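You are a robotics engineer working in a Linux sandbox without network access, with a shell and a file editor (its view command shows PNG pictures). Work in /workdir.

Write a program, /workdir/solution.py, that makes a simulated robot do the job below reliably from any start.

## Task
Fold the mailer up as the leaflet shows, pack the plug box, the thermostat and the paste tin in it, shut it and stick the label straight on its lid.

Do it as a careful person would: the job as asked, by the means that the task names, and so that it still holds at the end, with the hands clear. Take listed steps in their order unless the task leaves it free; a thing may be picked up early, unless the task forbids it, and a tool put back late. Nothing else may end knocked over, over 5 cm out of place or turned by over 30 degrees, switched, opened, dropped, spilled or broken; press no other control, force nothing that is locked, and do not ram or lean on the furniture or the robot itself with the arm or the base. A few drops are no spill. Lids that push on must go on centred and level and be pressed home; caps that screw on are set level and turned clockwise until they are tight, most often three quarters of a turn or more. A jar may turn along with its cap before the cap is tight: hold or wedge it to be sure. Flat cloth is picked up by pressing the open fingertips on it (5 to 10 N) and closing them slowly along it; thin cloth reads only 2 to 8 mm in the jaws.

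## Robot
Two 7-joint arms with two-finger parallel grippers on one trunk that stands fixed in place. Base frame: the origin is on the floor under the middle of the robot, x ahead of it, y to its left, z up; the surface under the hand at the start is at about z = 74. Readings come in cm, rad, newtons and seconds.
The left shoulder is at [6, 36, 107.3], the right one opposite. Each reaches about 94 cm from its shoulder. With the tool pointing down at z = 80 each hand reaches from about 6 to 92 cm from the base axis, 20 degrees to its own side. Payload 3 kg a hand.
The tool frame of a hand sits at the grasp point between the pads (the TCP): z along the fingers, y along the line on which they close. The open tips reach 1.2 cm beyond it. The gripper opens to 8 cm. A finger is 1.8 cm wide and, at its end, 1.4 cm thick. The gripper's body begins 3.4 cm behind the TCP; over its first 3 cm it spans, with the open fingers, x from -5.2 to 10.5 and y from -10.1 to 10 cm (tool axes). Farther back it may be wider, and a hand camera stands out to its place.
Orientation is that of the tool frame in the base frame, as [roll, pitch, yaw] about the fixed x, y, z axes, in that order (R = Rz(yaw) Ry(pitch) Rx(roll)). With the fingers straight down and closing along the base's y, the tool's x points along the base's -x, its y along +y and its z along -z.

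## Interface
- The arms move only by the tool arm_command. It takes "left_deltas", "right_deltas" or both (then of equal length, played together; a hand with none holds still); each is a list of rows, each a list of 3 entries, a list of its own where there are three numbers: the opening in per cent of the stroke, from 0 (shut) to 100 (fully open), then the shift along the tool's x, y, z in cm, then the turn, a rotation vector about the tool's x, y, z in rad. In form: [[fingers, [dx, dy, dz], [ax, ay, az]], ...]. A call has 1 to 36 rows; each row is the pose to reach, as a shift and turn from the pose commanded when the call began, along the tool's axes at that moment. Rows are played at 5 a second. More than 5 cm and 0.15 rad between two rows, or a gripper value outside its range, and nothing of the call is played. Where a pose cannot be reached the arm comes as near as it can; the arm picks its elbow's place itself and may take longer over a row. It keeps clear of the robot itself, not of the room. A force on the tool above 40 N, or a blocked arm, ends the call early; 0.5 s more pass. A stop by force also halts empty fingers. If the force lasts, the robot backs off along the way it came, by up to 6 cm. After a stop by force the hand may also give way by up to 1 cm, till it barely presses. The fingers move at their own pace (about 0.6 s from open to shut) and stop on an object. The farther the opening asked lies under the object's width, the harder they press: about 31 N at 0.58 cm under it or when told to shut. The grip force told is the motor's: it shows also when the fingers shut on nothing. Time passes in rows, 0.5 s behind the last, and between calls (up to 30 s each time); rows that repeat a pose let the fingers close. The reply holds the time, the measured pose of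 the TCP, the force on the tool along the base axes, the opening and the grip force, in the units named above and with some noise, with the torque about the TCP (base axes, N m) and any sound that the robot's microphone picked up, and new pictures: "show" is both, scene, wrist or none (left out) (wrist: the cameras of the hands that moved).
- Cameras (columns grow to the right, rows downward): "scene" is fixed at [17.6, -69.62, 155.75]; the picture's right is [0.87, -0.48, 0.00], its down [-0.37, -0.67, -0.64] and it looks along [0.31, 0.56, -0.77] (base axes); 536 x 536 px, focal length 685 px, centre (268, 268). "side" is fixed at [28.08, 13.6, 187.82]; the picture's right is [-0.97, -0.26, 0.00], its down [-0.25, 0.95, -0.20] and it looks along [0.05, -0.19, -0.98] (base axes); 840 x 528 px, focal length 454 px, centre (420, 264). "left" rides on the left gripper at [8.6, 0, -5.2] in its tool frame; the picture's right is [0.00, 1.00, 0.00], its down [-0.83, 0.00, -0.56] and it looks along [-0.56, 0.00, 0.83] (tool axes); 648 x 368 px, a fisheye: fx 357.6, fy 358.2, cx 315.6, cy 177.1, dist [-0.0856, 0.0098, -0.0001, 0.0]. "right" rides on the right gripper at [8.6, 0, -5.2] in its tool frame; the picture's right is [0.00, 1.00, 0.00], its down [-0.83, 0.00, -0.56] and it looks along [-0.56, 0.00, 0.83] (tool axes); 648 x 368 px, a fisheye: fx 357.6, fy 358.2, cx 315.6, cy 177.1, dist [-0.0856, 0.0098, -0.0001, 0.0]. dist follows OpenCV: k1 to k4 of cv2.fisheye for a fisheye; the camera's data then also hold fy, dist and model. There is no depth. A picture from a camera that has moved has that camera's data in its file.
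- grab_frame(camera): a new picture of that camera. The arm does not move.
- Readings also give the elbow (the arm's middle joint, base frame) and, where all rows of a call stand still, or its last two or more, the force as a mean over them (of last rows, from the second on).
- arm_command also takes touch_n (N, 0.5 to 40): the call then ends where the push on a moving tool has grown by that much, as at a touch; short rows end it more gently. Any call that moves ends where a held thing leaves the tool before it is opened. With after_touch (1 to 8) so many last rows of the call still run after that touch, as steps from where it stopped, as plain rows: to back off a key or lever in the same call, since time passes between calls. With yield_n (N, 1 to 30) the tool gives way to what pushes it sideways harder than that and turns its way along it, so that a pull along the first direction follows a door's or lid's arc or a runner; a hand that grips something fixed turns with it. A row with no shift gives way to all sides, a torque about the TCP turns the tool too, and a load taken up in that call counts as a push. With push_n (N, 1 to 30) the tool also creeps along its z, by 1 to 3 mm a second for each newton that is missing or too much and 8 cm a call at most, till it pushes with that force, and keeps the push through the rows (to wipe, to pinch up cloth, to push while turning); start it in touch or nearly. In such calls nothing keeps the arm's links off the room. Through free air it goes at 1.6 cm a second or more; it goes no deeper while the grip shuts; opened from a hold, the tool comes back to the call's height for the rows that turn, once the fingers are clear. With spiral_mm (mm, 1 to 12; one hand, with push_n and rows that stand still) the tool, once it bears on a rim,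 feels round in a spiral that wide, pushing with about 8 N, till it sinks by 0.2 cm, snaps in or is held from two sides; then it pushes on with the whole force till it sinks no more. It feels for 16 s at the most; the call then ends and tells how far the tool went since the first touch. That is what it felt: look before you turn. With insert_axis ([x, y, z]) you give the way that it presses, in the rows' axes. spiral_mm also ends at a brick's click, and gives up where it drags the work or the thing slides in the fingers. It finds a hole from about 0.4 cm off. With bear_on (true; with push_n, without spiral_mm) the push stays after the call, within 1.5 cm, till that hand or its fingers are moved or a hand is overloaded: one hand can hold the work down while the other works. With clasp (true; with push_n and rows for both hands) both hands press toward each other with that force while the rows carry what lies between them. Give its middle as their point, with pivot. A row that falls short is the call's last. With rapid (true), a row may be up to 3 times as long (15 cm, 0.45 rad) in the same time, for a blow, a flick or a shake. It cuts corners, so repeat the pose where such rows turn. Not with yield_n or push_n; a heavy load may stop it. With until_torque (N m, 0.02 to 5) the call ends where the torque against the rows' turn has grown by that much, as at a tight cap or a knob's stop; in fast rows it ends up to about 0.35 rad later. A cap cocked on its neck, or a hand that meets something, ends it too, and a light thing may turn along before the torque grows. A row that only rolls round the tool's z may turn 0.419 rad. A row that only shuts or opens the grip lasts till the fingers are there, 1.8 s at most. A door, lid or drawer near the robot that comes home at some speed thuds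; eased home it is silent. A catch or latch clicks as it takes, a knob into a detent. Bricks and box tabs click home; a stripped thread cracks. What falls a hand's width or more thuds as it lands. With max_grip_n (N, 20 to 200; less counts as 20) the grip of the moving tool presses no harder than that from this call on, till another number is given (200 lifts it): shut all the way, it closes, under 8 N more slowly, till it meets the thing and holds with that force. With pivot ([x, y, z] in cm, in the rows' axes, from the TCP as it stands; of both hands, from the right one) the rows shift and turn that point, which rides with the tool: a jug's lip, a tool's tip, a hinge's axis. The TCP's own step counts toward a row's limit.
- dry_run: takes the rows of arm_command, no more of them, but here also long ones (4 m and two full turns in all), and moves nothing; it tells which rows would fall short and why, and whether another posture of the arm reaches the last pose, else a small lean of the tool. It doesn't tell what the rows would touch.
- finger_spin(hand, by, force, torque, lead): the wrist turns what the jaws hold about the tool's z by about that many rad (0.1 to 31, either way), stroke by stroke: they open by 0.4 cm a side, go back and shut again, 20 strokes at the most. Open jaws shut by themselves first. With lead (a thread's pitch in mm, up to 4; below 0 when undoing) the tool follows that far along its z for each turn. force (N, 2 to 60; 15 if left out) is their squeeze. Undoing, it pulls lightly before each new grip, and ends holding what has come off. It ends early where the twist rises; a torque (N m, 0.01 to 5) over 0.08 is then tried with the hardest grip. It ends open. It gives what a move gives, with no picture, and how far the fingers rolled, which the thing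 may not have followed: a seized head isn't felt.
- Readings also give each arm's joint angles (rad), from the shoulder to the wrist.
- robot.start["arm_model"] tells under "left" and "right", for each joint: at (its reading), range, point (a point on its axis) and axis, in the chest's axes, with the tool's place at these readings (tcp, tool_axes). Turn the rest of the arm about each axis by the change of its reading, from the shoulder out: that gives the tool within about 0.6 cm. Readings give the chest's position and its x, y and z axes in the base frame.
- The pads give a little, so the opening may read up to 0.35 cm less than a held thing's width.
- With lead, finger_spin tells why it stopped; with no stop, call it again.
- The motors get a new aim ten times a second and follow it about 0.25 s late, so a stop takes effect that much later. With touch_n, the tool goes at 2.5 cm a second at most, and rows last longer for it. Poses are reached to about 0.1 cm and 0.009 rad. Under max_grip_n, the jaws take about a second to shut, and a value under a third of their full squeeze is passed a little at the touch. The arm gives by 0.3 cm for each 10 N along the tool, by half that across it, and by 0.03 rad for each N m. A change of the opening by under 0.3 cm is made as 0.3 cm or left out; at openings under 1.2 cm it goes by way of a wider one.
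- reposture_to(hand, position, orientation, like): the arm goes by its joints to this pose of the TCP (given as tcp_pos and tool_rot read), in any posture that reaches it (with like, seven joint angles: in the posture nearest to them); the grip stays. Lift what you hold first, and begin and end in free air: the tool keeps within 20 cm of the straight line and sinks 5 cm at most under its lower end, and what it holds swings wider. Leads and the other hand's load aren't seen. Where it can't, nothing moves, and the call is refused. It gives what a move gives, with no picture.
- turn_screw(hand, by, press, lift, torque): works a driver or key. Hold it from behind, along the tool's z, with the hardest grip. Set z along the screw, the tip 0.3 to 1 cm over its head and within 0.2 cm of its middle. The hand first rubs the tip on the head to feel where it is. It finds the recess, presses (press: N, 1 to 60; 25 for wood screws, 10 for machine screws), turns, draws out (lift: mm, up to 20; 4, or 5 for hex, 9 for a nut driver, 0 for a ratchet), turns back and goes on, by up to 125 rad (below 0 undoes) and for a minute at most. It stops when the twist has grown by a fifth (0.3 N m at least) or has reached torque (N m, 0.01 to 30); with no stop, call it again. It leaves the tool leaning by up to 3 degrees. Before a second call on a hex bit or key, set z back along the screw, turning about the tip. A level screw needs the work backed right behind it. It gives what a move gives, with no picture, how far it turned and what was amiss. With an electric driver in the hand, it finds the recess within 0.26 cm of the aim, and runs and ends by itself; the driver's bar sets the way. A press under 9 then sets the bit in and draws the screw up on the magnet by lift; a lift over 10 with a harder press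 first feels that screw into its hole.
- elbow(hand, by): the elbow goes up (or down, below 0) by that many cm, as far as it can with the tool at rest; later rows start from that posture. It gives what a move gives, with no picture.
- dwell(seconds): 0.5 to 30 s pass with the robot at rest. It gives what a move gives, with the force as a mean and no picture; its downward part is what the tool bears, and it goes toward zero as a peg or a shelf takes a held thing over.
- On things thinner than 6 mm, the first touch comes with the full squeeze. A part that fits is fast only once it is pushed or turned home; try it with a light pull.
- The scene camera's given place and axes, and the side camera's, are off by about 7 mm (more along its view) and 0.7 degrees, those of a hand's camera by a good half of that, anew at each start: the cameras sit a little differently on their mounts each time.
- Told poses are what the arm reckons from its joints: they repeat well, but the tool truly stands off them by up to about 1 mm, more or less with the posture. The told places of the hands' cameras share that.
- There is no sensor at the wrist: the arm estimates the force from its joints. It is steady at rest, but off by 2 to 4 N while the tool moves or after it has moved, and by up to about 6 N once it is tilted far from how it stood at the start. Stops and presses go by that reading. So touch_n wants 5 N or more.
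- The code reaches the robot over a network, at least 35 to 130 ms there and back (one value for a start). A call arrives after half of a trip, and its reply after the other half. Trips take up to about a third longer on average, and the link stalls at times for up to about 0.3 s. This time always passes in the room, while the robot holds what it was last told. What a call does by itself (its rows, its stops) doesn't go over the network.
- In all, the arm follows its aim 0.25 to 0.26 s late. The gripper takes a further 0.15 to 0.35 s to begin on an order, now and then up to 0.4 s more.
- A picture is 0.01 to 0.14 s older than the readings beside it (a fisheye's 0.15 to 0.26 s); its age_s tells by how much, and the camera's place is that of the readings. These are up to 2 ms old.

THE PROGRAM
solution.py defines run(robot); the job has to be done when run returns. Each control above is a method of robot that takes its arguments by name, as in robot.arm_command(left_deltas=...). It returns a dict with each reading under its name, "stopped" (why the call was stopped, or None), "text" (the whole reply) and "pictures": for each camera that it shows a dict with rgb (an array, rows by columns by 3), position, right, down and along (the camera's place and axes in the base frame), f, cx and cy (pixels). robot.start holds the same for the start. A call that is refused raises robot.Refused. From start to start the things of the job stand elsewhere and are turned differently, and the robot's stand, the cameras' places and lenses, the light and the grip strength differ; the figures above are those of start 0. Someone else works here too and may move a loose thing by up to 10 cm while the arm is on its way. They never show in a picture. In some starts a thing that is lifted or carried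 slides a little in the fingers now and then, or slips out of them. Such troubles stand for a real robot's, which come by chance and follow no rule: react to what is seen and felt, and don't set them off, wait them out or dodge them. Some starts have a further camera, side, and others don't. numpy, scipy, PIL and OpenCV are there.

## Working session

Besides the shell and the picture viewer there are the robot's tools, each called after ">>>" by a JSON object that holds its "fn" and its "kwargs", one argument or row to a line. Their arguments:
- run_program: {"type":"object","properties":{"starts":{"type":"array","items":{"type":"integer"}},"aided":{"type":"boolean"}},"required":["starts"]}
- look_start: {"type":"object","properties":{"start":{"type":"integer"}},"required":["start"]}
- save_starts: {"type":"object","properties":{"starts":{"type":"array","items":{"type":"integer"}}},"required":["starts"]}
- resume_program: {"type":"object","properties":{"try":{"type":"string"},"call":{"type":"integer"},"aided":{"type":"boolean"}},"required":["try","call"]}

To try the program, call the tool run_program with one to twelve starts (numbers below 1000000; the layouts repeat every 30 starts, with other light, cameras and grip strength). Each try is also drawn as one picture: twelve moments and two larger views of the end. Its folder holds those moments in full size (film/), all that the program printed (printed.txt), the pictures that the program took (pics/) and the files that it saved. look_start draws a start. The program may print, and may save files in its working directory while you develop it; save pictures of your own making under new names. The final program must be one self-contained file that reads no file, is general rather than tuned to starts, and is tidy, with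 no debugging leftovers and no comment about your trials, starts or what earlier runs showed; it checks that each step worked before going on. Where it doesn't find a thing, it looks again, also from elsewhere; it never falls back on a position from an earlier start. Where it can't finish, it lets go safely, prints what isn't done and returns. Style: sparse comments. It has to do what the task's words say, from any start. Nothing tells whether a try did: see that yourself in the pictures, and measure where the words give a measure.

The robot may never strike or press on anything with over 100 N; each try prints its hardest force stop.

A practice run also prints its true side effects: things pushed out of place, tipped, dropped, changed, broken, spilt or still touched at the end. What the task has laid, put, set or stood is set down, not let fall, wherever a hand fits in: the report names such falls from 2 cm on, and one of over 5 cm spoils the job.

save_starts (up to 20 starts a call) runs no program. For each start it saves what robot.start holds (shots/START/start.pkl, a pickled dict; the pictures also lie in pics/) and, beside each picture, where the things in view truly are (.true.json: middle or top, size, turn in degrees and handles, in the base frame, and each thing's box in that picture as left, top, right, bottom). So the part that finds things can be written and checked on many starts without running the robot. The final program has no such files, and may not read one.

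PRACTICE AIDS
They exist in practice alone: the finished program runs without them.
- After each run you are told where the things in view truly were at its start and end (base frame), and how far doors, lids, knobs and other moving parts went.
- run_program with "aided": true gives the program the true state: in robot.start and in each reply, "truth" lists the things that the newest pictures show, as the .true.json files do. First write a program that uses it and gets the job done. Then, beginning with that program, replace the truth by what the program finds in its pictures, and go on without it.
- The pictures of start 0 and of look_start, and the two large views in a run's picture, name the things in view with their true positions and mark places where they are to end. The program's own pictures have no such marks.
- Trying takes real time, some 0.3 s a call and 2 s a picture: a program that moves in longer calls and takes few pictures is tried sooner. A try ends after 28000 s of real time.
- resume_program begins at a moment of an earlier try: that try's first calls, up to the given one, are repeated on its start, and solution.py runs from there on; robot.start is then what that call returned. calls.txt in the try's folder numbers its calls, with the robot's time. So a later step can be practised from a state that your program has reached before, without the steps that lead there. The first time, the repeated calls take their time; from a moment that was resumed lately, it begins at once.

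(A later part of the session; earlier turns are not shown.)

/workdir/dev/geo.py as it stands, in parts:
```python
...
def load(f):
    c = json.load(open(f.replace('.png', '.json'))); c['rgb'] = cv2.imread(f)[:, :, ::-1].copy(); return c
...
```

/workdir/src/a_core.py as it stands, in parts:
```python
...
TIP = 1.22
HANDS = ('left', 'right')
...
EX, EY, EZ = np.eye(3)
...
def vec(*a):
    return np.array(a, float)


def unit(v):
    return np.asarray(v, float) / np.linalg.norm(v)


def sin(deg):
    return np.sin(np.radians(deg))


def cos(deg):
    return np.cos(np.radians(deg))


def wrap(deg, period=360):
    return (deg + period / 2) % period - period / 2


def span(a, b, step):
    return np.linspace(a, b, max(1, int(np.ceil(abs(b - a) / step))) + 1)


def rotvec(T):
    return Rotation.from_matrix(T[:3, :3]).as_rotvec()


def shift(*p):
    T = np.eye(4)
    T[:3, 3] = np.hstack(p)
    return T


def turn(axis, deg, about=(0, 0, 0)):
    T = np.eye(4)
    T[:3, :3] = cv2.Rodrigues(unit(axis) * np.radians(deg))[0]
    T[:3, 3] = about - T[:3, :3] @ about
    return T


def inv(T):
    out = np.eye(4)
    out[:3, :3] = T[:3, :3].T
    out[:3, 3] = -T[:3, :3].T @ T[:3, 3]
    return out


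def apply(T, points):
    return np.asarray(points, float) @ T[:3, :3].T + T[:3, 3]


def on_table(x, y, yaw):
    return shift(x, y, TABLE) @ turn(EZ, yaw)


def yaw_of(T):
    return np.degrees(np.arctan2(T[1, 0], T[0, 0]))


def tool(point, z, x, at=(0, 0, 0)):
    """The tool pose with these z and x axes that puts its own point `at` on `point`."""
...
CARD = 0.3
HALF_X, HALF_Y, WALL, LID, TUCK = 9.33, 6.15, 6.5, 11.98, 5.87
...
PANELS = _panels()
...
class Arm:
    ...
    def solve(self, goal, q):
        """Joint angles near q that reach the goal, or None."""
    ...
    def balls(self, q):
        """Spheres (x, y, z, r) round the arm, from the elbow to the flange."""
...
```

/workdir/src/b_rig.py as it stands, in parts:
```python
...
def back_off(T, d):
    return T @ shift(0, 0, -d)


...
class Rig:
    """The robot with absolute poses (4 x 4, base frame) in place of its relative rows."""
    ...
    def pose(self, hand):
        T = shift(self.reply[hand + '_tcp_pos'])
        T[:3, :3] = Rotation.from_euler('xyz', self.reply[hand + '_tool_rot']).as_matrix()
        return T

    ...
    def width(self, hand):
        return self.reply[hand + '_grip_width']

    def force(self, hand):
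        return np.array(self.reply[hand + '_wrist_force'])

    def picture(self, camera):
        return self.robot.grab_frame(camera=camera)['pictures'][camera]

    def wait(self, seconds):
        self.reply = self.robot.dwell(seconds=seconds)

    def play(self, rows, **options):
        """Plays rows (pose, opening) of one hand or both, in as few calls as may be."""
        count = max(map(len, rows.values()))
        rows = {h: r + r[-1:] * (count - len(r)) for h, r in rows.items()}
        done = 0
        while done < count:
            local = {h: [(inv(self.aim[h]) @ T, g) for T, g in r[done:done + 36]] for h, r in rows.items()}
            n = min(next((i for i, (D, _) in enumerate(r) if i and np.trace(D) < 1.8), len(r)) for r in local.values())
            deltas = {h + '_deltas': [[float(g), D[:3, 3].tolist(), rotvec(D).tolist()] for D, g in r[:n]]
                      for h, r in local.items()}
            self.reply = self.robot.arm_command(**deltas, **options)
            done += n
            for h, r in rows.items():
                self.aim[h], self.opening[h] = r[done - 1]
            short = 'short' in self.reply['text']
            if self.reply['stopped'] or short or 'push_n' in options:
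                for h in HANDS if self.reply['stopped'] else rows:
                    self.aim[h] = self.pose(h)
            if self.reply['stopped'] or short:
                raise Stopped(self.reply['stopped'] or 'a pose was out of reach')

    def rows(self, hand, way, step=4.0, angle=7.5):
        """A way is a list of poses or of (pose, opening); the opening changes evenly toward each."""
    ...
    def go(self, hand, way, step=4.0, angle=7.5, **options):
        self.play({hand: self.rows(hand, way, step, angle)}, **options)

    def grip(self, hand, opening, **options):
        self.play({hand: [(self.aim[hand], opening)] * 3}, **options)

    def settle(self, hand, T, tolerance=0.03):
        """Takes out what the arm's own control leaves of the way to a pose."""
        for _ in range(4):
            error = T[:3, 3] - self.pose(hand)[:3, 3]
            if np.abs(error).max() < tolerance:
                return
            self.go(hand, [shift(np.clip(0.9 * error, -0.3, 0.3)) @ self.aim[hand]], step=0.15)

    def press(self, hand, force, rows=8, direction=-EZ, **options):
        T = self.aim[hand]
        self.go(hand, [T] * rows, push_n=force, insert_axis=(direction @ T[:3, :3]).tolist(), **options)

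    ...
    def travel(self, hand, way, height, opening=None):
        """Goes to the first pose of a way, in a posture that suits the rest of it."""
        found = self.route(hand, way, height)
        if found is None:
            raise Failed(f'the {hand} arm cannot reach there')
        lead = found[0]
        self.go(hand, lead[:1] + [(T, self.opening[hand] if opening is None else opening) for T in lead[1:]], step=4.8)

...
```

```bash
cd /workdir; cat > dev/aid.py <<'E'


# ---------------------------------------------------------------- dev aids
np.set_printoptions(suppress=True, precision=2, linewidth=200)
NAMES = {'front': 'front wall', 'back': 'back wall', 'lid': 'lid', 'tuck': 'tuck flap'}
for _s in HANDS:
    NAMES.update({f'{_s} {a}': f'{_s} {b}' for a, b in (('front ear', 'front ear'), ('back ear', 'back ear'), ('wing', 'lid wing'), ('outer', 'outer wall'), ('top', 'wall top'), ('inner', 'inner wall'))})
KNOWN = {}
def truth(rig, cams=('side',), need=()):
    T = {}
    for c in list(cams) + ['scene', 'left', 'right']:
        if c not in cams and 'mailer' in T and all('mailer ' + NAMES.get(n, '') in T or n in T for n in need): break
        for t in rig.robot.grab_frame(camera=c)['truth']: T.setdefault(t['name'], t)
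    return T
def true_box(T):
    m = T['mailer']; yaw = m['yaw']; v = 0
    for n in ('front', 'back', 'left outer', 'right outer'):
        t = T.get('mailer ' + NAMES[n])
        if t: v += complex(*t['axis'][:2]) / complex(*PANELS[n][2][:2])
    if v: yaw = np.degrees(np.angle(v))
    return on_table(*m['centre'][:2], yaw)
def true_folds(T):
    return {n: T['mailer ' + k]['now'] for n, k in NAMES.items() if 'mailer ' + k in T}
def report(rig, tag, need=(), cams=('side',), box=None):
    T = truth(rig, cams, need); B = true_box(T); f = true_folds(T); KNOWN.update(f)
    ab = lambda n: ''.join(w[0] for w in n.split()).upper() if ' ' in n else n
    s = '%s: box %s %.1f z%.2f t%s |' % (tag, B[:2, 3], yaw_of(B), T['mailer']['centre'][2] - 74.15, T['mailer']['tilt'])
    s += ' '.join('%s=%.0f' % (ab(n), a) for n, a in f.items() if abs(a) > 1.5 or n in need)
    for h in HANDS:
        p = apply(inv(B), rig.pose(h)[:3, 3])
        if np.linalg.norm(p) < 33: s += ' | %s %s F%s w%.2f' % (h[0], p, np.round(rig.force(h) @ B[:3, :3]).astype(int), rig.width(h))
    print(s); return B
CAMERA = tool(vec(8.6, 0, -5.2), vec(-.56, 0, .83), EY)
def eye(at, target, down):
    a = unit(np.array(target, float) - at); return tool(np.array(at, float), a, np.cross(down, a)) @ inv(CAMERA)
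E
cat > dev/f1.py <<'E'

def run(robot):
    rig = Rig(robot); T = truth(rig, ('side', 'scene'))
    c = np.array(T['thermostat']['centre'])
    rig.travel('left', [eye(c + vec(-13, 3, 6), c, -EZ)], 95); rig.picture('left')
    rig.travel('left', [eye(c + vec(-5, 0, 14), c, EX)], 95); rig.picture('left')
    for name, x in (('thermostat', 64), ('paste tin', 54), ('plug box', 44)):
        t = T[name]; c = np.array(t['centre']); yaw = wrap(t['yaw'], 180) if name == 'plug box' else 0
        z = {'thermostat': 2.2, 'paste tin': 1.8, 'plug box': 1.7}[name]
        G = tool(vec(c[0], c[1], 74 + z), -EZ, -vec(cos(yaw), sin(yaw), 0)); P = tool(vec(x, 54, 74 + z + .1), -EZ, -EX)
        rig.travel('left', [back_off(G, 6), G], 88, 100); rig.picture('left'); rig.go('left', [G], step=1.5)
        rig.grip('left', 0); print(name, t, rig.width('left'), rig.reply['left_grasp_force'])
        rig.go('left', [back_off(G, 8), back_off(P, 8), back_off(P, 1)]); print(rig.force('left'), rig.width('left'))
        rig.go('left', [P], step=.3); rig.grip('left', 100); rig.go('left', [back_off(P, 8)])
    B = report(rig, 'parked')
    H = B @ shift(0, -HALF_Y, 0); L = 6.5; x = 2.8; cam = 1
    hold = H @ tool(vec(-1, 8.2, CARD), vec(0, -sin(20), -cos(20)), EY, at=(.9, 0, TIP))
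    def lifter(y, z, lean=0):
        T = tool(vec(x, y, z), vec(0, sin(lean), -cos(lean)), cam * EX)
        return H @ T @ shift(0, -np.sign(T[1, 1]) * 1.45, -TIP)
    def arc(a, r=L, dz=.05): return lifter(-r * cos(a) - .15 * sin(a), .15 + r * sin(a) - .15 * cos(a) + dz, max(0, a - 15) * .45)
    rig.travel('right', [lifter(-L - .8, 4)], 90, 0)
    rig.go('right', [lifter(-L - .8, .5)], step=1); rig.go('right', [lifter(-L - .8, -.22)], step=.08)
    z0 = rig.pose('right')[2, 3] - 74 - TIP; print('table', z0, rig.force('right'))
    rig.go('right', [lifter(-L - .8, z0 + .4)], step=.2)
    rig.travel('left', [shift(0, 0, 5) @ hold], 90, 100)
    rig.go('left', [shift(0, 0, .6) @ hold], step=1.5); rig.go('left', [shift(0, 0, -.05) @ hold], step=.12)
    rig.press('left', 16, 10, bear_on=True)
    rig.go('right', [lifter(-L - .5, z0 + .12)], step=.08); rig.settle('right', lifter(-L - .5, z0 + .07))
    rig.go('right', [shift(.5 * H[:3, 1]) @ rig.aim['right']], step=.1); report(rig, 'near', ['front'])
    dz = rig.aim['right'][2, 3] - rig.pose('right')[2, 3]
    rig.press('right', 8, 6, H[:3, 1]); report(rig, 'push', ['front'])
    for a0, a1 in ((0, 20), (20, 45)):
        D = shift(rig.aim['right'][:3, 3] - arc(a0)[:3, 3]); A = rig.aim['right']
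        rig.go('right', [D @ arc(a) for a in span(a0, a1, 3)[1:]], push_n=8, insert_axis=(H[:3, 1] @ A[:3, :3]).tolist()); report(rig, a1, ['front'])
    rig.go('right', [arc(a, r, 0) for a, r in ((55, 6.2), (62, 5.9), (70, 5.6), (78, 5.5))], step=.5); report(rig, 78, ['front'])
    rig.wait(3)
    rig.go('right', [arc(60, 6), arc(45, 7), arc(42, 9)], step=1); report(rig, 'free', ['front'])
    P = H @ tool(vec(x, -5.9 * cos(58), .15 + 5.9 * sin(58)), vec(0, cos(58), -sin(58)), cam * EX)
    rig.go('right', [(back_off(P, 4), 80)], step=2); rig.go('right', [P], step=1); report(rig, 'round', ['front'])
    rig.grip('right', 0); report(rig, 'pinch', ['front'])
E
cat src/a_core.py src/b_rig.py dev/aid.py dev/f1.py > solution.py
```

```text
(no output)
```

>>> {"fn": "run_program", "kwargs": {
  "starts": [15],
  "aided": true
}}

```text
start 15: the program crashed; ended at 0 s after 3 calls; force stops 0; side effects: none; picture: runs/021_start15/film.png
truly, at the start (base frame, cm): mailer middle [54.0, -5.3, 74.1], turned -83.0 degrees; plug box middle [47.8, 32.7, 74.9], turned -22.0 degrees; mailer inside top [54.4, -5.3, 74.3], turned -83.0 degrees; thermostat middle [82.0, 23.6, 76.2], turned 160.0 degrees; paste tin middle [58.5, 25.8, 75.2], turned 167.0 degrees; label middle [64.7, -35.7, 81.5], turned -121.0 degrees; label feeder middle [66.9, -37.0, 77.7], turned -121.0 degrees; mailer left inner wall middle [51.6, 14.3, 74.1], turned to 0.0 degrees (shut 90.0, open 0.0); mailer right inner wall middle [56.4, -24.9, 74.1], turned to 0.0 degrees (shut 90.0, open 0.0); mailer right wall top middle [56.0, -21.4, 74.1], turned to 0.0 degrees (shut 90.0, open 0.0); mailer right outer wall middle [55.5, -17.8, 74.1], turned to 0.0 degrees (shut 90.0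, open 0.0); mailer right back ear middle [64.6, -15.9, 74.1], turned to 0.0 degrees (shut 90.0, open 0.0); mailer left wall top middle [52.1, 10.8, 74.1], turned to 0.0 degrees (shut 90.0, open 0.0); mailer left outer wall middle [52.5, 7.2, 74.1], turned to 0.0 degrees (shut 90.0, open 0.0); mailer right front ear middle [46.2, -18.1, 74.1], turned to -0.0 degrees (shut 90.0, open 0.0); mailer right lid wing middle [73.9, -13.6, 74.1], turned to 0.0 degrees (shut 90.0, open 0.0)
truly, at the end (base frame, cm): mailer middle [54.0, -5.3, 74.1], turned -83.0 degrees; plug box middle [47.8, 32.7, 74.9], turned -22.0 degrees; mailer inside top [54.4, -5.3, 74.3], turned -83.0 degrees; thermostat middle [82.0, 23.6, 76.2], turned 160.0 degrees; paste tin middle [58.5, 25.8, 75.2], turned 167.0 degrees; label middle [64.7, -35.7, 81.5], turned -121.0 degrees; label feeder middle [66.9, -37.0, 77.7], turned -121.0 degrees; mailer left inner wall middle [51.6, 14.3, 74.1], turned to 0.0 degrees (shut 90.0, open 0.0); mailer right inner wall middle [56.4, -24.9, 74.1], turned to 0.0 degrees (shut 90.0, open 0.0); mailer right wall top middle [56.0, -21.4, 74.1], turned to 0.0 degrees (shut 90.0, open 0.0); mailer right outer wall middle [55.5, -17.8, 74.1], turned to 0.0 degrees (shut 90.0, open 0.0); mailer right back ear middle [64.6, -15.9, 74.1], turned to 0.0 degrees (shut 90.0, open 0.0); mailer left wall top middle [52.1, 10.8, 74.1], turned to 0.0 degrees (shut 90.0, open 0.0); mailer left outer wall middle [52.5, 7.2, 74.1], turned to 0.0 degrees (shut 90.0, open 0.0); mailer right front ear middle [46.2, -18.1, 74.1], turned to -0.0 degrees (shut 90.0, open 0.0); mailer right lid wing middle [73.9, -13.6, 74.1], turned to 0.0 degrees (shut 90.0, open 0.0)
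truly, parts that move: mailer left inner wall turns from 90 (shut) to 0 (open) degrees: 0 at the start, 0 to 0 on the way, 0 at the end; mailer right inner wall turns from 90 (shut) to 0 (open) degrees: 0 at the start, 0 to 0 on the way, 0 at the end; mailer right wall top turns from 90 (shut) to 0 (open) degrees: 0 at the start, 0 to 0 on the way, 0 at the end; mailer right outer wall turns from 90 (shut) to 0 (open) degrees: 0 at the start, 0 to 0 on the way, 0 at the end; mailer right back ear turns from 90 (shut) to 0 (open) degrees: 0 at the start, 0 to 0 on the way, 0 at the end; mailer left wall top turns from 90 (shut) to 0 (open) degrees: 0 at the start, 0 to 0 on the way, 0 at the end; mailer left outer wall turns from 90 (shut) to 0 (open) degrees: 0 at the start, 0 to 0 on the way, 0 at the end; mailer right front ear turns from 90 (shut) to 0 (open) degrees: -0 at the start, -0 to -0 on the way, -0 at the end
Traceback (most recent call last):
  File "solution.py", line 411, in run
    rig.travel('left', [eye(c + vec(-13, 3, 6), c, -EZ)], 95); rig.picture('left')
    ~~~~~~~~~~^^^^^^^^^^^^^^^^^^^^^^^^^^^^^^^^^^^^^^^^^^^^^^^
  File "solution.py", line 365, in travel
    raise Failed(f'the {hand} arm cannot reach there')
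<run_path>.Failed: the left arm cannot reach there
```

```bash
cd /workdir; cat > dev/mock.py <<'E'
"""kinematic stand-in for the robot: python dev/mock.py START [yaw x y]"""
import sys, pickle, json, glob, copy, numpy as np
from scipy.spatial.transform import Rotation
S = {}; exec(open('/workdir/solution.py').read(), S)
class Robot:
    class Refused(Exception): pass
    def __init__(s, n):
        s.start = pickle.load(open(f'/workdir/shots/{n}/start.pkl', 'rb')); s.T = {}
        for f in glob.glob(f'/workdir/shots/{n}/pics/*.true.json'):
            for t in json.load(open(f))['things']: s.T.setdefault(t['name'], t)
        s.T = {k: v for k, v in s.T.items() if 'now' not in v}
        s.arms = {h: S['Arm'](s.start, h) for h in S['HANDS']}; s.r = dict(s.start); s.n = 0; s.t = 0
        s.q = {h: np.array(s.start[h + '_joint angles']) for h in s.arms}; s.P = {}
        for h in s.arms:
            s.P[h] = S['shift'](s.start[h + '_tcp_pos']); s.P[h][:3, :3] = Rotation.from_euler('xyz', s.start[h + '_tool_rot']).as_matrix()
    def arm_command(s, **a):
        s.n += 1; rows = {h: a[h + '_deltas'] for h in s.arms if h + '_deltas' in a}; P0 = dict(s.P); worst = 99
        for i in range(len(next(iter(rows.values())))):
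            s.t += .2
            for h, r in rows.items():
                g, d, w = r[i]; D = S['shift'](d); D[:3, :3] = Rotation.from_rotvec(w).as_matrix(); T = P0[h] @ D
                E = S['inv'](s.P[h]) @ T; assert np.linalg.norm(E[:3, 3]) <= 5 and np.linalg.norm(S['rotvec'](E)) <= .15 and 0 <= g <= 100 and len(r) <= 36
                q = s.arms[h].solve(T, s.q[h])
                if q is None: print('  mock: call', s.n, h, 'unreachable', T[:3, 3], s.q[h])
                else: s.q[h] = q
                s.P[h] = T; s.r[h + '_grip_width'] = max(.3, g * .08)
            A, B = (s.arms[h].balls(s.q[h]) for h in s.arms)
            worst = min(worst, (np.linalg.norm(A[:, None, :3] - B[None, :, :3], axis=2) - A[:, None, 3] - B[None, :, 3]).min(),
                        S['box_distance'](S['apply'](S['inv'](s.P['left']) @ s.P['right'], S['box_points'](S['hand_boxes'](100)[6:], 2)), S['hand_boxes'](100)[6:]).min())
        if worst < .5: print('  mock: call', s.n, 'arms near %.1f' % worst)
        for h in s.arms:
            s.r[h + '_tcp_pos'] = s.P[h][:3, 3].tolist(); s.r[h + '_tool_rot'] = Rotation.from_matrix(s.P[h][:3, :3]).as_euler('xyz').tolist(); s.r[h + '_joint angles'] = s.q[h].tolist()
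        s.r['stopped'] = None; s.r['text'] = ''; return dict(s.r)
    def dwell(s, seconds): s.t += seconds; return dict(s.r)
    def grab_frame(s, camera): return dict(s.r, truth=list(s.T.values()))
r = Robot(int(sys.argv[1]))
if len(sys.argv) > 2: r.T['mailer'].update(yaw=float(sys.argv[2]), centre=[float(sys.argv[3]), float(sys.argv[4]), 74.1])
S['report'] = lambda rig, *a, **k: S['true_box'](r.T)
S['run'](r); print('mock ok', r.n, 'calls', round(r.t), 's')
E
sed -i 's/eye(c + vec(-13, 3, 6), c, -EZ)/eye(c + vec(-15, 3, 9), c + vec(0,0,-2), EZ)/; s/eye(c + vec(-5, 0, 14), c, EX)/eye(c + vec(-9, 0, 14), c, EX)/' dev/f1.py
cat > mk <<'E'
#!/bin/bash
# mk part [mock args]: builds solution.py from src + dev/aid.py + dev/part.py
cd /workdir; p=$1; shift; cat src/[a-y]_*.py dev/aid.py dev/$p.py > solution.py; [ $# -gt 0 ] && python dev/mock.py "$@" | grep -i mock; true
E
chmod +x mk; ./mk f1 15
```

```text
mock ok 44 calls 61 s
```

>>> {"fn": "run_program", "kwargs": {
  "starts": [15],
  "aided": true
}}

```text
start 15: the program crashed; ended at 87 s after 54 calls; force stops 0; side effects: order box is still touched; picture: runs/022_start15/film.png
truly, at the start (base frame, cm): mailer middle [54.0, -5.3, 74.1], turned -83.0 degrees; plug box middle [47.8, 32.7, 74.9], turned -22.0 degrees; mailer inside top [54.4, -5.3, 74.3], turned -83.0 degrees; thermostat middle [82.0, 23.6, 76.2], turned 160.0 degrees; paste tin middle [58.5, 25.8, 75.2], turned 167.0 degrees; label middle [64.7, -35.7, 81.5], turned -121.0 degrees; label feeder middle [66.9, -37.0, 77.7], turned -121.0 degrees; mailer left inner wall middle [51.6, 14.3, 74.1], turned to 0.0 degrees (shut 90.0, open 0.0); mailer right inner wall middle [56.4, -24.9, 74.1], turned to 0.0 degrees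 (shut 90.0, open 0.0); mailer right wall top middle [56.0, -21.4, 74.1], turned to 0.0 degrees (shut 90.0, open 0.0); mailer right outer wall middle [55.5, -17.8, 74.1], turned to 0.0 degrees (shut 90.0, open 0.0); mailer right back ear middle [64.6, -15.9, 74.1], turned to 0.0 degrees (shut 90.0, open 0.0); mailer left wall top middle [52.1, 10.8, 74.1], turned to 0.0 degrees (shut 90.0, open 0.0); mailer left outer wall middle [52.5, 7.2, 74.1], turned to 0.0 degrees (shut 90.0, open 0.0); mailer right front ear middle [46.2, -18.1, 74.1], turned to -0.0 degrees (shut 90.0, open 0.0); mailer right lid wing middle [73.9, -13.6, 74.1], turned to 0.0 degrees (shut 90.0, open 0.0)
truly, at the end (base frame, cm): mailer middle [54.3, -5.4, 74.1], turned -83.0 degrees; plug box middle [44.0, 54.0, 74.9], turned 0.0 degrees; mailer inside top [54.7, -5.3, 74.3], turned -83.0 degrees; thermostat middle [64.1, 54.0, 76.2], turned 160.0 degrees; paste tin middle [63.4, 21.1, 75.2], turned 171.0 degrees; label middle [64.7, -35.7, 81.5], turned -121.0 degrees; mailer front wall middle [45.0, -6.6, 74.1], turned to 0.0 degrees (shut 90.0, open 0.0); mailer back wall middle [63.6, -4.2, 74.1], turned to 0.0 degrees (shut 90.0, open 0.0); mailer right front ear middle [46.6, -18.2, 74.2], turned to 0.0 degrees (shut 90.0, open 0.0); mailer left outer wall middle [52.7, 7.1, 74.2], turned to 0.1 degrees (shut 90.0, open 0.0); mailer left back ear middle [62.0, 7.4, 74.2], turned to 0.0 degrees (shut 90.0, open 0.0); mailer right outer wall middle [55.9, -17.9, 74.1], turned to 0.0 degrees (shut 90.0, open 0.0); mailer right back ear middle [65.0, -15.9, 74.2], turned to 0.0 degrees (shut 90.0, open 0.0); mailer left front ear middle [43.6, 5.1, 74.2], turned to 0.0 degrees (shut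 90.0, open 0.0); mailer left wall top middle [52.2, 10.7, 74.2], turned to -0.0 degrees (shut 90.0, open 0.0); mailer lid middle [72.8, -3.0, 74.2], turned to -0.0 degrees (shut 90.0, open 0.0)
truly, parts that move: mailer left inner wall turns from 90 (shut) to 0 (open) degrees: 0 at the start, 0 to 0 on the way, 0 at the end; mailer right inner wall turns from 90 (shut) to 0 (open) degrees: 0 at the start, 0 to 0 on the way, 0 at the end; mailer right wall top turns from 90 (shut) to 0 (open) degrees: 0 at the start, 0 to 0 on the way, 0 at the end; mailer right outer wall turns from 90 (shut) to 0 (open) degrees: 0 at the start, 0 to 0 on the way, 0 at the end; mailer right back ear turns from 90 (shut) to 0 (open) degrees: 0 at the start, 0 to 0 on the way, 0 at the end; mailer left wall top turns from 90 (shut) to 0 (open) degrees: 0 at the start, 0 to 0 on the way, -0 at the end; mailer left outer wall turns from 90 (shut) to 0 (open) degrees: 0 at the start, 0 to 0.1 on the way, 0.1 at the end; mailer right front ear turns from 90 (shut) to 0 (open) degrees: -0 at the start, -0 to -0 on the way, 0 at the end
thermostat {'name': 'thermostat', 'centre': [82.0, 23.6, 76.2], 'size': [5.2, 5.2, 4.4], 'yaw': 160.0, 'tilt': 0, 'foot_top_z': [74.0, 78.3]} 5.08 28.0
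[-1.2 -0.6 -0.4] 5.08
paste tin {'name': 'paste tin', 'centre': [58.5, 25.8, 75.2], 'size': [4.9, 4.9, 2.5], 'yaw': 167.0, 'tilt': 0, 'foot_top_z': [74.0, 76.5]} 0.0 19.4
[-0.9 -0.9 -0.2] 0.0
plug box {'name': 'plug box', 'centre': [47.8, 32.7, 74.9], 'size': [10.5, 4.5, 1.8], 'yaw': -22.0, 'tilt': 0, 'foot_top_z': [74.0, 75.8]} 4.48 27.5
[-0.1 -0.5 -0.9] 4.48
parked: box [54.  -5.3] -83.1 z-0.05 t0 |
table -1.1102230246251565e-15 [-4.7  0.   6.4]
near: box [54.1 -5.4] -83.1 z-0.05 t0 |front=0 | l [-1.09  1.56  1.72] F[-2 -4 15] w7.98 | r [  2.69 -14.12   1.3 ] F[-2 -2  2] w0.00
push: box [54.2 -5.4] -83.1 z-0.05 t0 |front=-0 | l [-1.05  1.58  1.7 ] F[ 0 -2 16] w7.98 | r [  2.72 -13.92   1.32] F[-1 -8  4] w0.00
20: box [54.3 -5.4] -82.5 z-0.05 t0 |front=0 | l [-1.04  1.54  1.7 ] F[ 0 -1 15] w7.98 | r [  2.51 -13.5    3.45] F[-3 -1  1] w0.00
Traceback (most recent call last):
  File "solution.py", line 441, in run
    rig.go('right', [D @ arc(a) for a in span(a0, a1, 3)[1:]], push_n=8, insert_axis=(H[:3, 1] @ A[:3, :3]).tolist()); report(rig, a1, ['front'])
    ~~~~~~^^^^^^^^^^^^^^^^^^^^^^^^^^^^^^^^^^^^^^^^^^^^^^^^^^^^^^^^^^^^^^^^^^^^^^^^^^^^^^^^^^^^^^^^^^^^^^^^^^^^^^^^^^^
  File "solution.py", line 331, in go
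    self.play({hand: self.rows(hand, way, step, angle)}, **options)
    ~~~~~~~~~^^^^^^^^^^^^^^^^^^^^^^^^^^^^^^^^^^^^^^^^^^^^^^^^^^^^^^
  File "solution.py", line 318, in play
    raise Stopped(self.reply['stopped'] or 'a pose was out of reach')
<run_path>.Stopped: a pose was out of reach
```

```bash
cd /workdir; ls runs/022_start15/pics | grep png | tr '\n' ' '; python -c "
import cv2,numpy as np,glob
fs=sorted(glob.glob('runs/022_start15/pics/*_left.png'))[1:5]
ims=[cv2.imread(f) for f in fs]
cv2.imwrite('pics/b.png',np.vstack([np.hstack(ims[:2]),np.hstack(ims[2:])]))"; tail -n 14 runs/022_start15/calls.txt | tr '\n' ';'
```

```text
000_left.png 000_right.png 000_scene.png 000_side.png 001_side.png 002_scene.png 003_scene.png 005_left.png 008_left.png 010_left.png 020_left.png 031_left.png 039_side.png 061_side.png 064_side.png 066_side.png 41 70.0 s arm_command;42 72.6 s arm_command;43 74.4 s arm_command;44 75.2 s arm_command;45 76.0 s arm_command;46 76.8 s arm_command;47 77.6 s arm_command;48 79.1 s arm_command;49 79.2 s grab_frame;50 81.0 s arm_command;51 81.1 s grab_frame;52 83.1 s arm_command;53 83.1 s grab_frame;54 87.4 s arm_command;
```

View /workdir/pics/b.png

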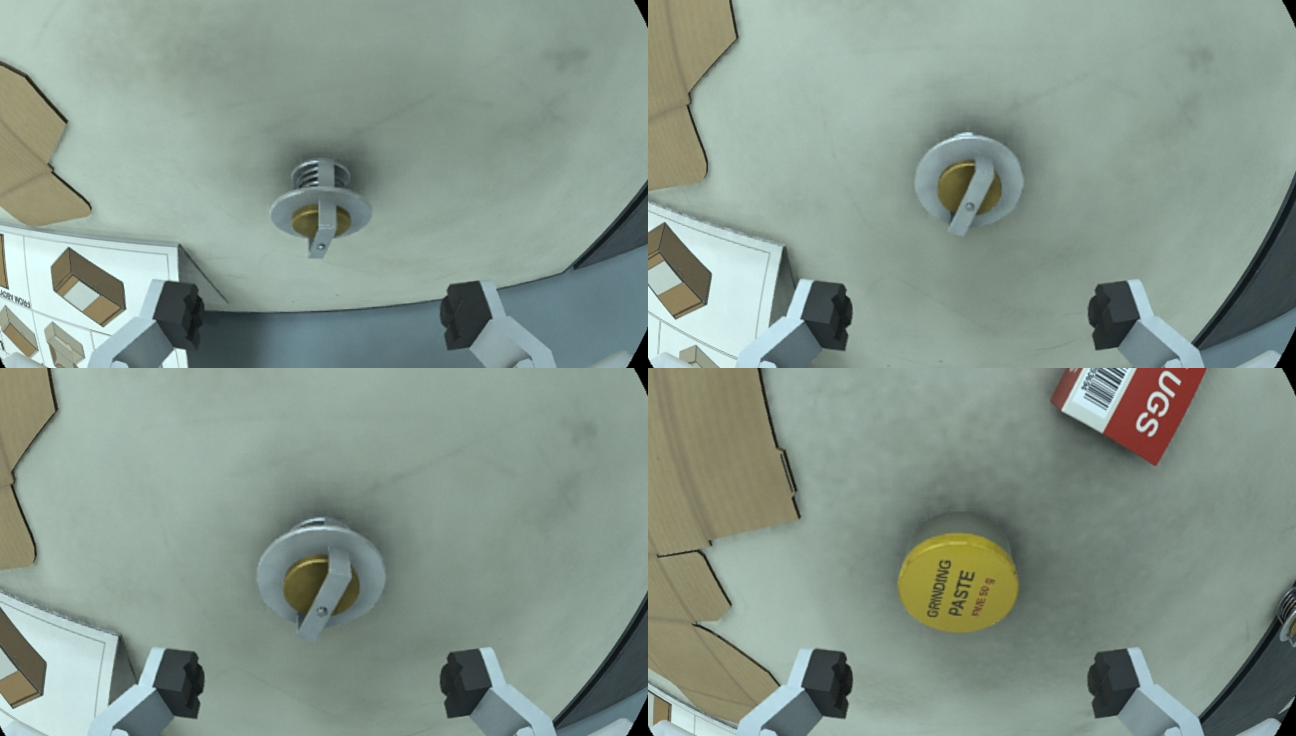

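```bash
cd /workdir; cat > dev/f2.py <<'E'

def run(robot):
    rig = Rig(robot); B = report(rig, 'start'); L = 6.5; x = 2.8
    def ang():
        T = truth(rig, ('right',), ['front']); return true_folds(T)['front'], T['mailer']
    # face, yaw of tool x in the mailer frame, lean, opening, contact point
    faces = {'y': (0, 0, 0, (0, -1.3, TIP)), 'pad': (0, 0, 60, (0, 2.4, TIP)), 'x': (-90, 0, 0, (-.9, 0, TIP)), 'x5': (-90, 4, 0, (-.9, 0, TIP)), 'cor': (-45, 0, 0, (-.8, -1.2, TIP))}
    for face, h, F in (('y', .08, 4), ('y', 0, 4), ('y', 0, 8), ('y', 0, 14), ('pad', 0, 5), ('pad', 0, 12), ('cor', .02, 5), ('cor', .02, 12), ('x', 0, 5), ('x', 0, 12), ('x5', 0, 5), ('x5', 0, 12)):
        H = true_box(truth(rig)) @ shift(0, -HALF_Y, 0)
        yaw, lean, g, at = faces[face]
        if face == 'pad': g = 100; at = (0, 4, TIP)
        def P(y, z):
            T = tool(vec(x, y, z), vec(0, sin(lean), -cos(lean)), vec(cos(yaw), sin(yaw), 0), at=at)
            if face == 'pad': T = turn(EX, 2.3, vec(x, y, z)) @ T
            return H @ shift(0, 0, 1.8 * sin(lean) + (.06 if face == 'pad' else 0)) @ T
        try:
            rig.go('right', [shift(0, 0, 2) @ rig.aim['right'], (P(-L - .7, 2), g), P(-L - .7, .5)], step=1)
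            rig.go('right', [P(-L - .5, h + .1)], step=.08); rig.settle('right', P(-L - .4, h + .03))
            rig.go('right', [shift(.35 * H[:3, 1]) @ rig.aim['right']], step=.1)
            rig.press('right', F, 6, H[:3, 1]); A = rig.aim['right']; p0 = apply(inv(H), A[:3, 3] - P(0, 0)[:3, 3] + H[:3, 3]); f0 = rig.force('right') @ H[:3, :3]
            rig.go('right', [shift(0, 0, .9) @ A], step=.3, push_n=F, insert_axis=(H[:3, 1] @ A[:3, :3]).tolist())
            f1 = rig.force('right') @ H[:3, :3]; dz = rig.pose('right')[2, 3] - A[2, 3]; a1, m = ang(); rig.wait(3); a2, m = ang()
            print(face, h, F, 'at', p0[1:], 'F', f0, f1, 'dz %.2f' % dz, a1, a2, m['tilt'], 'holder', rig.force('left')[2])
            rig.go('right', [shift(-1 * H[:3, 1]) @ rig.aim['right']], step=.5)
        except Stopped as e:
            print(face, h, F, e); rig.go('right', [shift(-.5 * H[:3, 1] + .5 * EZ) @ rig.aim['right']], step=.5); rig.press('left', 16, 10, bear_on=True)
E
./mk f2
```

```text
(no output)
```

>>> {"fn": "resume_program", "kwargs": {
  "try": "022_start15",
  "call": 45,
  "aided": true
}}

```text
start 15: the program crashed; ended at 140 s after 56 calls; force stops 1, the hardest at 40 N; side effects: order box is still touched; picture: runs/023_start15/film.png
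truly, at the start (base frame, cm): mailer middle [54.0, -5.3, 74.1], turned -83.0 degrees; plug box middle [47.8, 32.7, 74.9], turned -22.0 degrees; mailer inside top [54.4, -5.3, 74.3], turned -83.0 degrees; thermostat middle [82.0, 23.6, 76.2], turned 160.0 degrees; paste tin middle [58.5, 25.8, 75.2], turned 167.0 degrees; label middle [64.7, -35.7, 81.5], turned -121.0 degrees; label feeder middle [66.9, -37.0, 77.7], turned -121.0 degrees; mailer left inner wall middle [51.6, 14.3, 74.1], turned to 0.0 degrees (shut 90.0, open 0.0); mailer right inner wall middle [56.4, -24.9, 74.1], turned to 0.0 degrees (shut 90.0, open 0.0); mailer right wall top middle [56.0, -21.4, 74.1], turned to 0.0 degrees (shut 90.0, open 0.0); mailer right outer wall middle [55.5, -17.8, 74.1], turned to 0.0 degrees (shut 90.0, open 0.0); mailer right back ear middle [64.6, -15.9, 74.1], turned to 0.0 degrees (shut 90.0, open 0.0); mailer left wall top middle [52.1, 10.8, 74.1], turned to 0.0 degrees (shut 90.0, open 0.0); mailer left outer wall middle [52.5, 7.2, 74.1], turned to 0.0 degrees (shut 90.0, open 0.0); mailer right front ear middle [46.2, -18.1, 74.1], turned to -0.0 degrees (shut 90.0, open 0.0); mailer right lid wing middle [73.9, -13.6, 74.1], turned to 0.0 degrees (shut 90.0, open 0.0)
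truly, at the end (base frame, cm): mailer middle [54.9, -5.4, 74.1], turned -83.0 degrees; plug box middle [44.0, 54.0, 74.9], turned 0.0 degrees; mailer inside top [55.3, -5.4, 74.3], turned -83.0 degrees; thermostat middle [64.1, 54.0, 76.2], turned 160.0 degrees; paste tin middle [63.4, 21.1, 75.2], turned 171.0 degrees; label middle [64.7, -35.7, 81.5], turned -121.0 degrees; mailer front wall middle [45.6, -6.6, 74.2], turned to 0.1 degrees (shut 90.0, open 0.0); mailer back wall middle [64.2, -4.2, 74.1], turned to 0.0 degrees (shut 90.0, open 0.0); mailer right front ear middle [47.2, -18.3, 74.2], turned to 0.0 degrees (shut 90.0, open 0.0); mailer left outer wall middle [53.2, 7.1, 74.2], turned to 0.0 degrees (shut 90.0, open 0.0); mailer left back ear middle [62.5, 7.4, 74.2], turned to 0.0 degrees (shut 90.0, open 0.0); mailer right outer wall middle [56.5, -17.9, 74.2], turned to 0.2 degrees (shut 90.0, open 0.0); mailer left front ear middle [44.1, 5.0, 74.2], turned to 0.0 degrees (shut 90.0, open 0.0); mailer right back ear middle [65.6, -15.9, 74.2], turned to 0.1 degrees (shut 90.0, open 0.0); mailer left wall top middle [52.8, 10.6, 74.2], turned to -0.0 degrees (shut 90.0, open 0.0); mailer right wall top middle [57.0, -21.5, 74.2], turned to -0.0 degrees (shut 90.0, open 0.0)
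truly, parts that move: mailer left inner wall turns from 90 (shut) to 0 (open) degrees: 0 at the start, 0 to 0 on the way, 0 at the end; mailer right inner wall turns from 90 (shut) to 0 (open) degrees: 0 at the start, 0 to 0 on the way, 0 at the end; mailer right wall top turns from 90 (shut) to 0 (open) degrees: 0 at the start, 0 to 0 on the way, -0 at the end; mailer right outer wall turns from 90 (shut) to 0 (open) degrees: 0 at the start, 0 to 0.3 on the way, 0.2 at the end; mailer right back ear turns from 90 (shut) to 0 (open) degrees: 0 at the start, 0 to 0.1 on the way, 0.1 at the end; mailer left wall top turns from 90 (shut) to 0 (open) degrees: 0 at the start, 0 to 0 on the way, -0 at the end; mailer left outer wall turns from 90 (shut) to 0 (open) degrees: 0 at the start, 0 to 0.1 on the way, 0 at the end; mailer right front ear turns from 90 (shut) to 0 (open) degrees: -0 at the start, -0 to -0 on the way, 0 at the end
start: box [54.1 -5.4] -83.1 z-0.05 t0 | | l [-1.09  1.55  1.7 ] F[-2 -5 15] w7.98 | r [  2.78 -14.72   1.3 ] F[-2 -2  2] w0.00
y 0.08 4 at [-6.54  0.18] F [-1.08 -3.09 -0.2 ] [-0.77 -0.51  0.2 ] dz 0.84 1.2 1.2 0 holder 15.1
y 0 4 stopped in row 4 (right hand): the force on the tool passed its limit at 40 N (the readings are from after the stop); the commanded pose is now the measured one
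y 0 8 at [-6.46  0.  ] F [-0.76 -7.06  0.9 ] [ 0.77 -4.43 -2.9 ] dz 0.79 7.5 7.6 0 holder 15.6
y 0 14 at [-6.43  0.03] F [ -0.77 -12.81   5.5 ] [-1.61 -9.97  0.3 ] dz 0.76 6.6 6.6 0 holder 16.0
pad 0 5 a pose was out of reach
pad 0 12 a pose was out of reach
Traceback (most recent call last):
  File "solution.py", line 423, in run
    rig.go('right', [shift(0, 0, 2) @ rig.aim['right'], (P(-L - .7, 2), g), P(-L - .7, .5)], step=1)
    ~~~~~~^^^^^^^^^^^^^^^^^^^^^^^^^^^^^^^^^^^^^^^^^^^^^^^^^^^^^^^^^^^^^^^^^^^^^^^^^^^^^^^^^^^^^^^^^^
  File "solution.py", line 331, in go
    self.play({hand: self.rows(hand, way, step, angle)}, **options)
    ~~~~~~~~~^^^^^^^^^^^^^^^^^^^^^^^^^^^^^^^^^^^^^^^^^^^^^^^^^^^^^^
  File "solution.py", line 318, in play
    raise Stopped(self.reply['stopped'] or 'a pose was out of reach')
<run_path>.Stopped: a pose was out of reach

During handling of the above exception, another exception occurred:

Traceback (most recent call last):
  File "solution.py", line 432, in run
    print(face, h, F, e); rig.go('right', [shift(-.5 * H[:3, 1] + .5 * EZ) @ rig.aim['right']], step=.5); rig.press('left', 16, 10, bear_on=True)
                          ~~~~~~^^^^^^^^^^^^^^^^^^^^^^^^^^^^^^^^^^^^^^^^^^^^^^^^^^^^^^^^^^^^^^^^^^^^^^^^
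  File "solution.py", line 331, in go
    self.play({hand: self.rows(hand, way, step, angle)}, **options)
    ~~~~~~~~~^^^^^^^^^^^^^^^^^^^^^^^^^^^^^^^^^^^^^^^^^^^^^^^^^^^^^^
  File "solution.py", line 318, in play
    raise Stopped(self.reply['stopped'] or 'a pose was out of reach')
<run_path>.Stopped: a pose was out of reach
```

```bash
cd /workdir; python - <<'E'
s=open('src/b_rig.py').read()
s=s.replace("""            short = 'short' in self.reply['text']
""","""            short = next((line for line in self.reply['text'].splitlines() if 'short' in line), None)
""").replace("or 'a pose was out of reach')","or short)")
open('src/b_rig.py','w').write(s)
E
cat > dev/f2.py <<'E'

def dry(rig, h, Ts):
    A = inv(rig.aim[h]); r = rig.robot.dry_run(**{h + '_deltas': [[rig.opening[h], (A @ T)[:3, 3].tolist(), rotvec(A @ T).tolist()] for T in Ts]})
    print('dry', r['text'][:500])
def run(robot):
    rig = Rig(robot); B = report(rig, 'start'); L = 6.5; x = 2.8
    def ang():
        T = truth(rig, ('right',), ['front']); return true_folds(T)['front'], T['mailer']
    def lifter(y, z, lean=0):
        T = tool(vec(x, y, z), vec(0, sin(lean), -cos(lean)), EX)
        return H @ T @ shift(0, -np.sign(T[1, 1]) * 1.3, -TIP)
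    def arc(a, r=L, dz=.05): return lifter(-r * cos(a) - .15 * sin(a), .15 + r * sin(a) - .15 * cos(a) + dz, max(0, a - 15) * .45)
    H = B @ shift(0, -HALF_Y, 0)
    dry(rig, 'right', [arc(a) for a in range(5, 81, 5)])
    for gap, h, v in ((.3, -.1, .05), (.3, -.1, .05), (.6, -.1, .05), (.6, -.2, .05), (.6, -.05, .05), (.6, -.1, .1), (.3, 0, .05), (.3, -.2, .1)):
        H = true_box(truth(rig)) @ shift(0, -HALF_Y, 0); st = 'go'
        try:
            rig.go('right', [lifter(-L - gap, 1), lifter(-L - gap, .35)], step=.5); st = 'down'
            rig.go('right', [lifter(-L - gap, h)], step=.04); fz = rig.force('right')[2]; z = rig.pose('right')[2, 3] - 75.22; st = 'slide'
            rig.go('right', [lifter(-L + .1, h)], step=v); st = 'press'
            rig.press('right', 8, 5, H[:3, 1]); A = rig.aim['right']; p0 = (A[:3, 3] - lifter(0, 0)[:3, 3]) @ H[:3, :3]; f0 = rig.force('right') @ H[:3, :3]; st = 'lift'
            rig.go('right', [shift(0, 0, .9) @ A], step=.3, push_n=8, insert_axis=(H[:3, 1] @ A[:3, :3]).tolist())
            f1 = rig.force('right') @ H[:3, :3]; dz = rig.pose('right')[2, 3] - A[2, 3]; a1, m = ang()
            print(gap, h, v, 'down %.2f %.1f' % (z, fz), 'at', p0[1:], 'F', f0, f1, 'dz %.2f' % dz, a1, 'holder', rig.force('left')[2])
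            rig.go('right', [shift(-1 * H[:3, 1]) @ rig.aim['right']], step=.5)
        except Stopped as e:
            print(gap, h, v, st, str(e)[:150]); rig.go('right', [shift(-.5 * H[:3, 1] + .5 * EZ) @ rig.aim['right']], step=.5); rig.press('left', 16, 10, bear_on=True)
E
./mk f2
```

```text
(no output)
```

>>> {"fn": "resume_program", "kwargs": {
  "try": "022_start15",
  "call": 45,
  "aided": true
}}

```text
start 15: the program ran to its end; ended at 162 s after 66 calls; force stops 0; side effects: order box is still touched; picture: runs/024_start15/film.png
truly, at the start (base frame, cm): mailer middle [54.0, -5.3, 74.1], turned -83.0 degrees; plug box middle [47.8, 32.7, 74.9], turned -22.0 degrees; mailer inside top [54.4, -5.3, 74.3], turned -83.0 degrees; thermostat middle [82.0, 23.6, 76.2], turned 160.0 degrees; paste tin middle [58.5, 25.8, 75.2], turned 167.0 degrees; label middle [64.7, -35.7, 81.5], turned -121.0 degrees; label feeder middle [66.9, -37.0, 77.7], turned -121.0 degrees; mailer left inner wall middle [51.6, 14.3, 74.1], turned to 0.0 degrees (shut 90.0, open 0.0); mailer right inner wall middle [56.4, -24.9, 74.1], turned to 0.0 degrees (shut 90.0, open 0.0); mailer right wall top middle [56.0, -21.4, 74.1], turned to 0.0 degrees (shut 90.0, open 0.0); mailer right outer wall middle [55.5, -17.8, 74.1], turned to 0.0 degrees (shut 90.0, open 0.0); mailer right back ear middle [64.6, -15.9, 74.1], turned to 0.0 degrees (shut 90.0, open 0.0); mailer left wall top middle [52.1, 10.8, 74.1], turned to 0.0 degrees (shut 90.0, open 0.0); mailer left outer wall middle [52.5, 7.2, 74.1], turned to 0.0 degrees (shut 90.0, open 0.0); mailer right front ear middle [46.2, -18.1, 74.1], turned to -0.0 degrees (shut 90.0, open 0.0); mailer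 right lid wing middle [73.9, -13.6, 74.1], turned to 0.0 degrees (shut 90.0, open 0.0)
truly, at the end (base frame, cm): mailer middle [54.4, -5.4, 74.1], turned -82.0 degrees; plug box middle [44.0, 54.0, 74.9], turned 0.0 degrees; mailer inside top [54.8, -5.4, 74.3], turned -82.0 degrees; thermostat middle [64.1, 54.0, 76.2], turned 160.0 degrees; paste tin middle [63.4, 21.1, 75.2], turned 171.0 degrees; label middle [64.7, -35.7, 81.5], turned -121.0 degrees; mailer front wall middle [45.1, -6.7, 74.2], turned to 0.3 degrees (shut 90.0, open 0.0); mailer back wall middle [63.8, -4.2, 74.1], turned to 0.0 degrees (shut 90.0, open 0.0); mailer right front ear middle [46.8, -18.3, 74.2], turned to 0.0 degrees (shut 90.0, open 0.0); mailer left outer wall middle [52.7, 7.1, 74.2], turned to 0.1 degrees (shut 90.0, open 0.0); mailer left back ear middle [62.0, 7.5, 74.2], turned to 0.0 degrees (shut 90.0, open 0.0); mailer right outer wall middle [56.1, -17.9, 74.2], turned to 0.0 degrees (shut 90.0, open 0.0); mailer right back ear middle [65.2, -15.8, 74.2], turned to 0.0 degrees (shut 90.0, open 0.0); mailer left front ear middle [43.7, 5.0, 74.2], turned to 0.0 degrees (shut 90.0, open 0.0); mailer left wall top middle [52.3, 10.6, 74.2], turned to -0.0 degrees (shut 90.0, open 0.0); mailer lid middle [72.9, -2.9, 74.2], turned to -0.0 degrees (shut 90.0, open 0.0)
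truly, parts that move: mailer left inner wall turns from 90 (shut) to 0 (open) degrees: 0 at the start, 0 to 0 on the way, 0 at the end; mailer right inner wall turns from 90 (shut) to 0 (open) degrees: 0 at the start, 0 to 0 on the way, 0 at the end; mailer right wall top turns from 90 (shut) to 0 (open) degrees: 0 at the start, 0 to 0 on the way, -0 at the end; mailer right outer wall turns from 90 (shut) to 0 (open) degrees: 0 at the start, 0 to 0 on the way, 0 at the end; mailer right back ear turns from 90 (shut) to 0 (open) degrees: 0 at the start, 0 to 0 on the way, 0 at the end; mailer left wall top turns from 90 (shut) to 0 (open) degrees: 0 at the start, 0 to 0 on the way, -0 at the end; mailer left outer wall turns from 90 (shut) to 0 (open) degrees: 0 at the start, 0 to 0.1 on the way, 0.1 at the end; mailer right front ear turns from 90 (shut) to 0 (open) degrees: -0 at the start, -0 to -0 on the way, 0 at the end
start: box [54.1 -5.4] -83.1 z-0.05 t0 | | l [-1.09  1.55  1.7 ] F[-2 -5 15] w7.98 | r [  2.78 -14.72   1.3 ] F[-2 -2  2] w0.00
dry every row is in reach
0.3 -0.1 0.05 down 0.01 6.9 at [-6.61  0.01] F [-1.22 -7.61  8.8 ] [-1.43 -4.36 -0.6 ] dz 0.67 5.7 holder 16.4
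0.3 -0.1 0.05 down 0.00 1.9 at [-6.39  0.01] F [-1.6  -7.36  2.4 ] [-0.54 -6.08 -0.3 ] dz 0.76 6.8 holder 15.2
0.6 -0.1 0.05 down 0.06 1.1 at [-6.49  0.02] F [-1.32 -8.5   3.  ] [-3.   -5.15  0.2 ] dz 0.74 6.7 holder 15.2
0.6 -0.2 0.05 down 0.00 1.5 at [-6.47 -0.01] F [-1.76 -7.23  5.3 ] [-1.48 -5.86 -1.8 ] dz 0.72 6.5 holder 15.0
0.6 -0.05 0.05 down 0.13 3.1 at [-6.46  0.06] F [-1.29 -7.5   4.  ] [-2.52 -4.61 -0.3 ] dz 0.83 7.2 holder 15.3
0.6 -0.1 0.1 down 0.01 3.4 at [-6.42  0.01] F [-0.52 -7.8   4.8 ] [-0.58 -5.17 -0.4 ] dz 0.75 6.6 holder 16.8
0.3 0 0.05 down 0.17 0.4 at [-6.46  0.07] F [-0.4  -8.42  1.3 ] [-1.38 -5.87 -0.7 ] dz 0.84 7.4 holder 16.5
0.3 -0.2 0.1 down -0.01 3.6 at [-6.49 -0.01] F [-2.28 -8.88  6.5 ] [-1.45 -5.66  0.3 ] dz 0.71 6.1 holder 16.4
```

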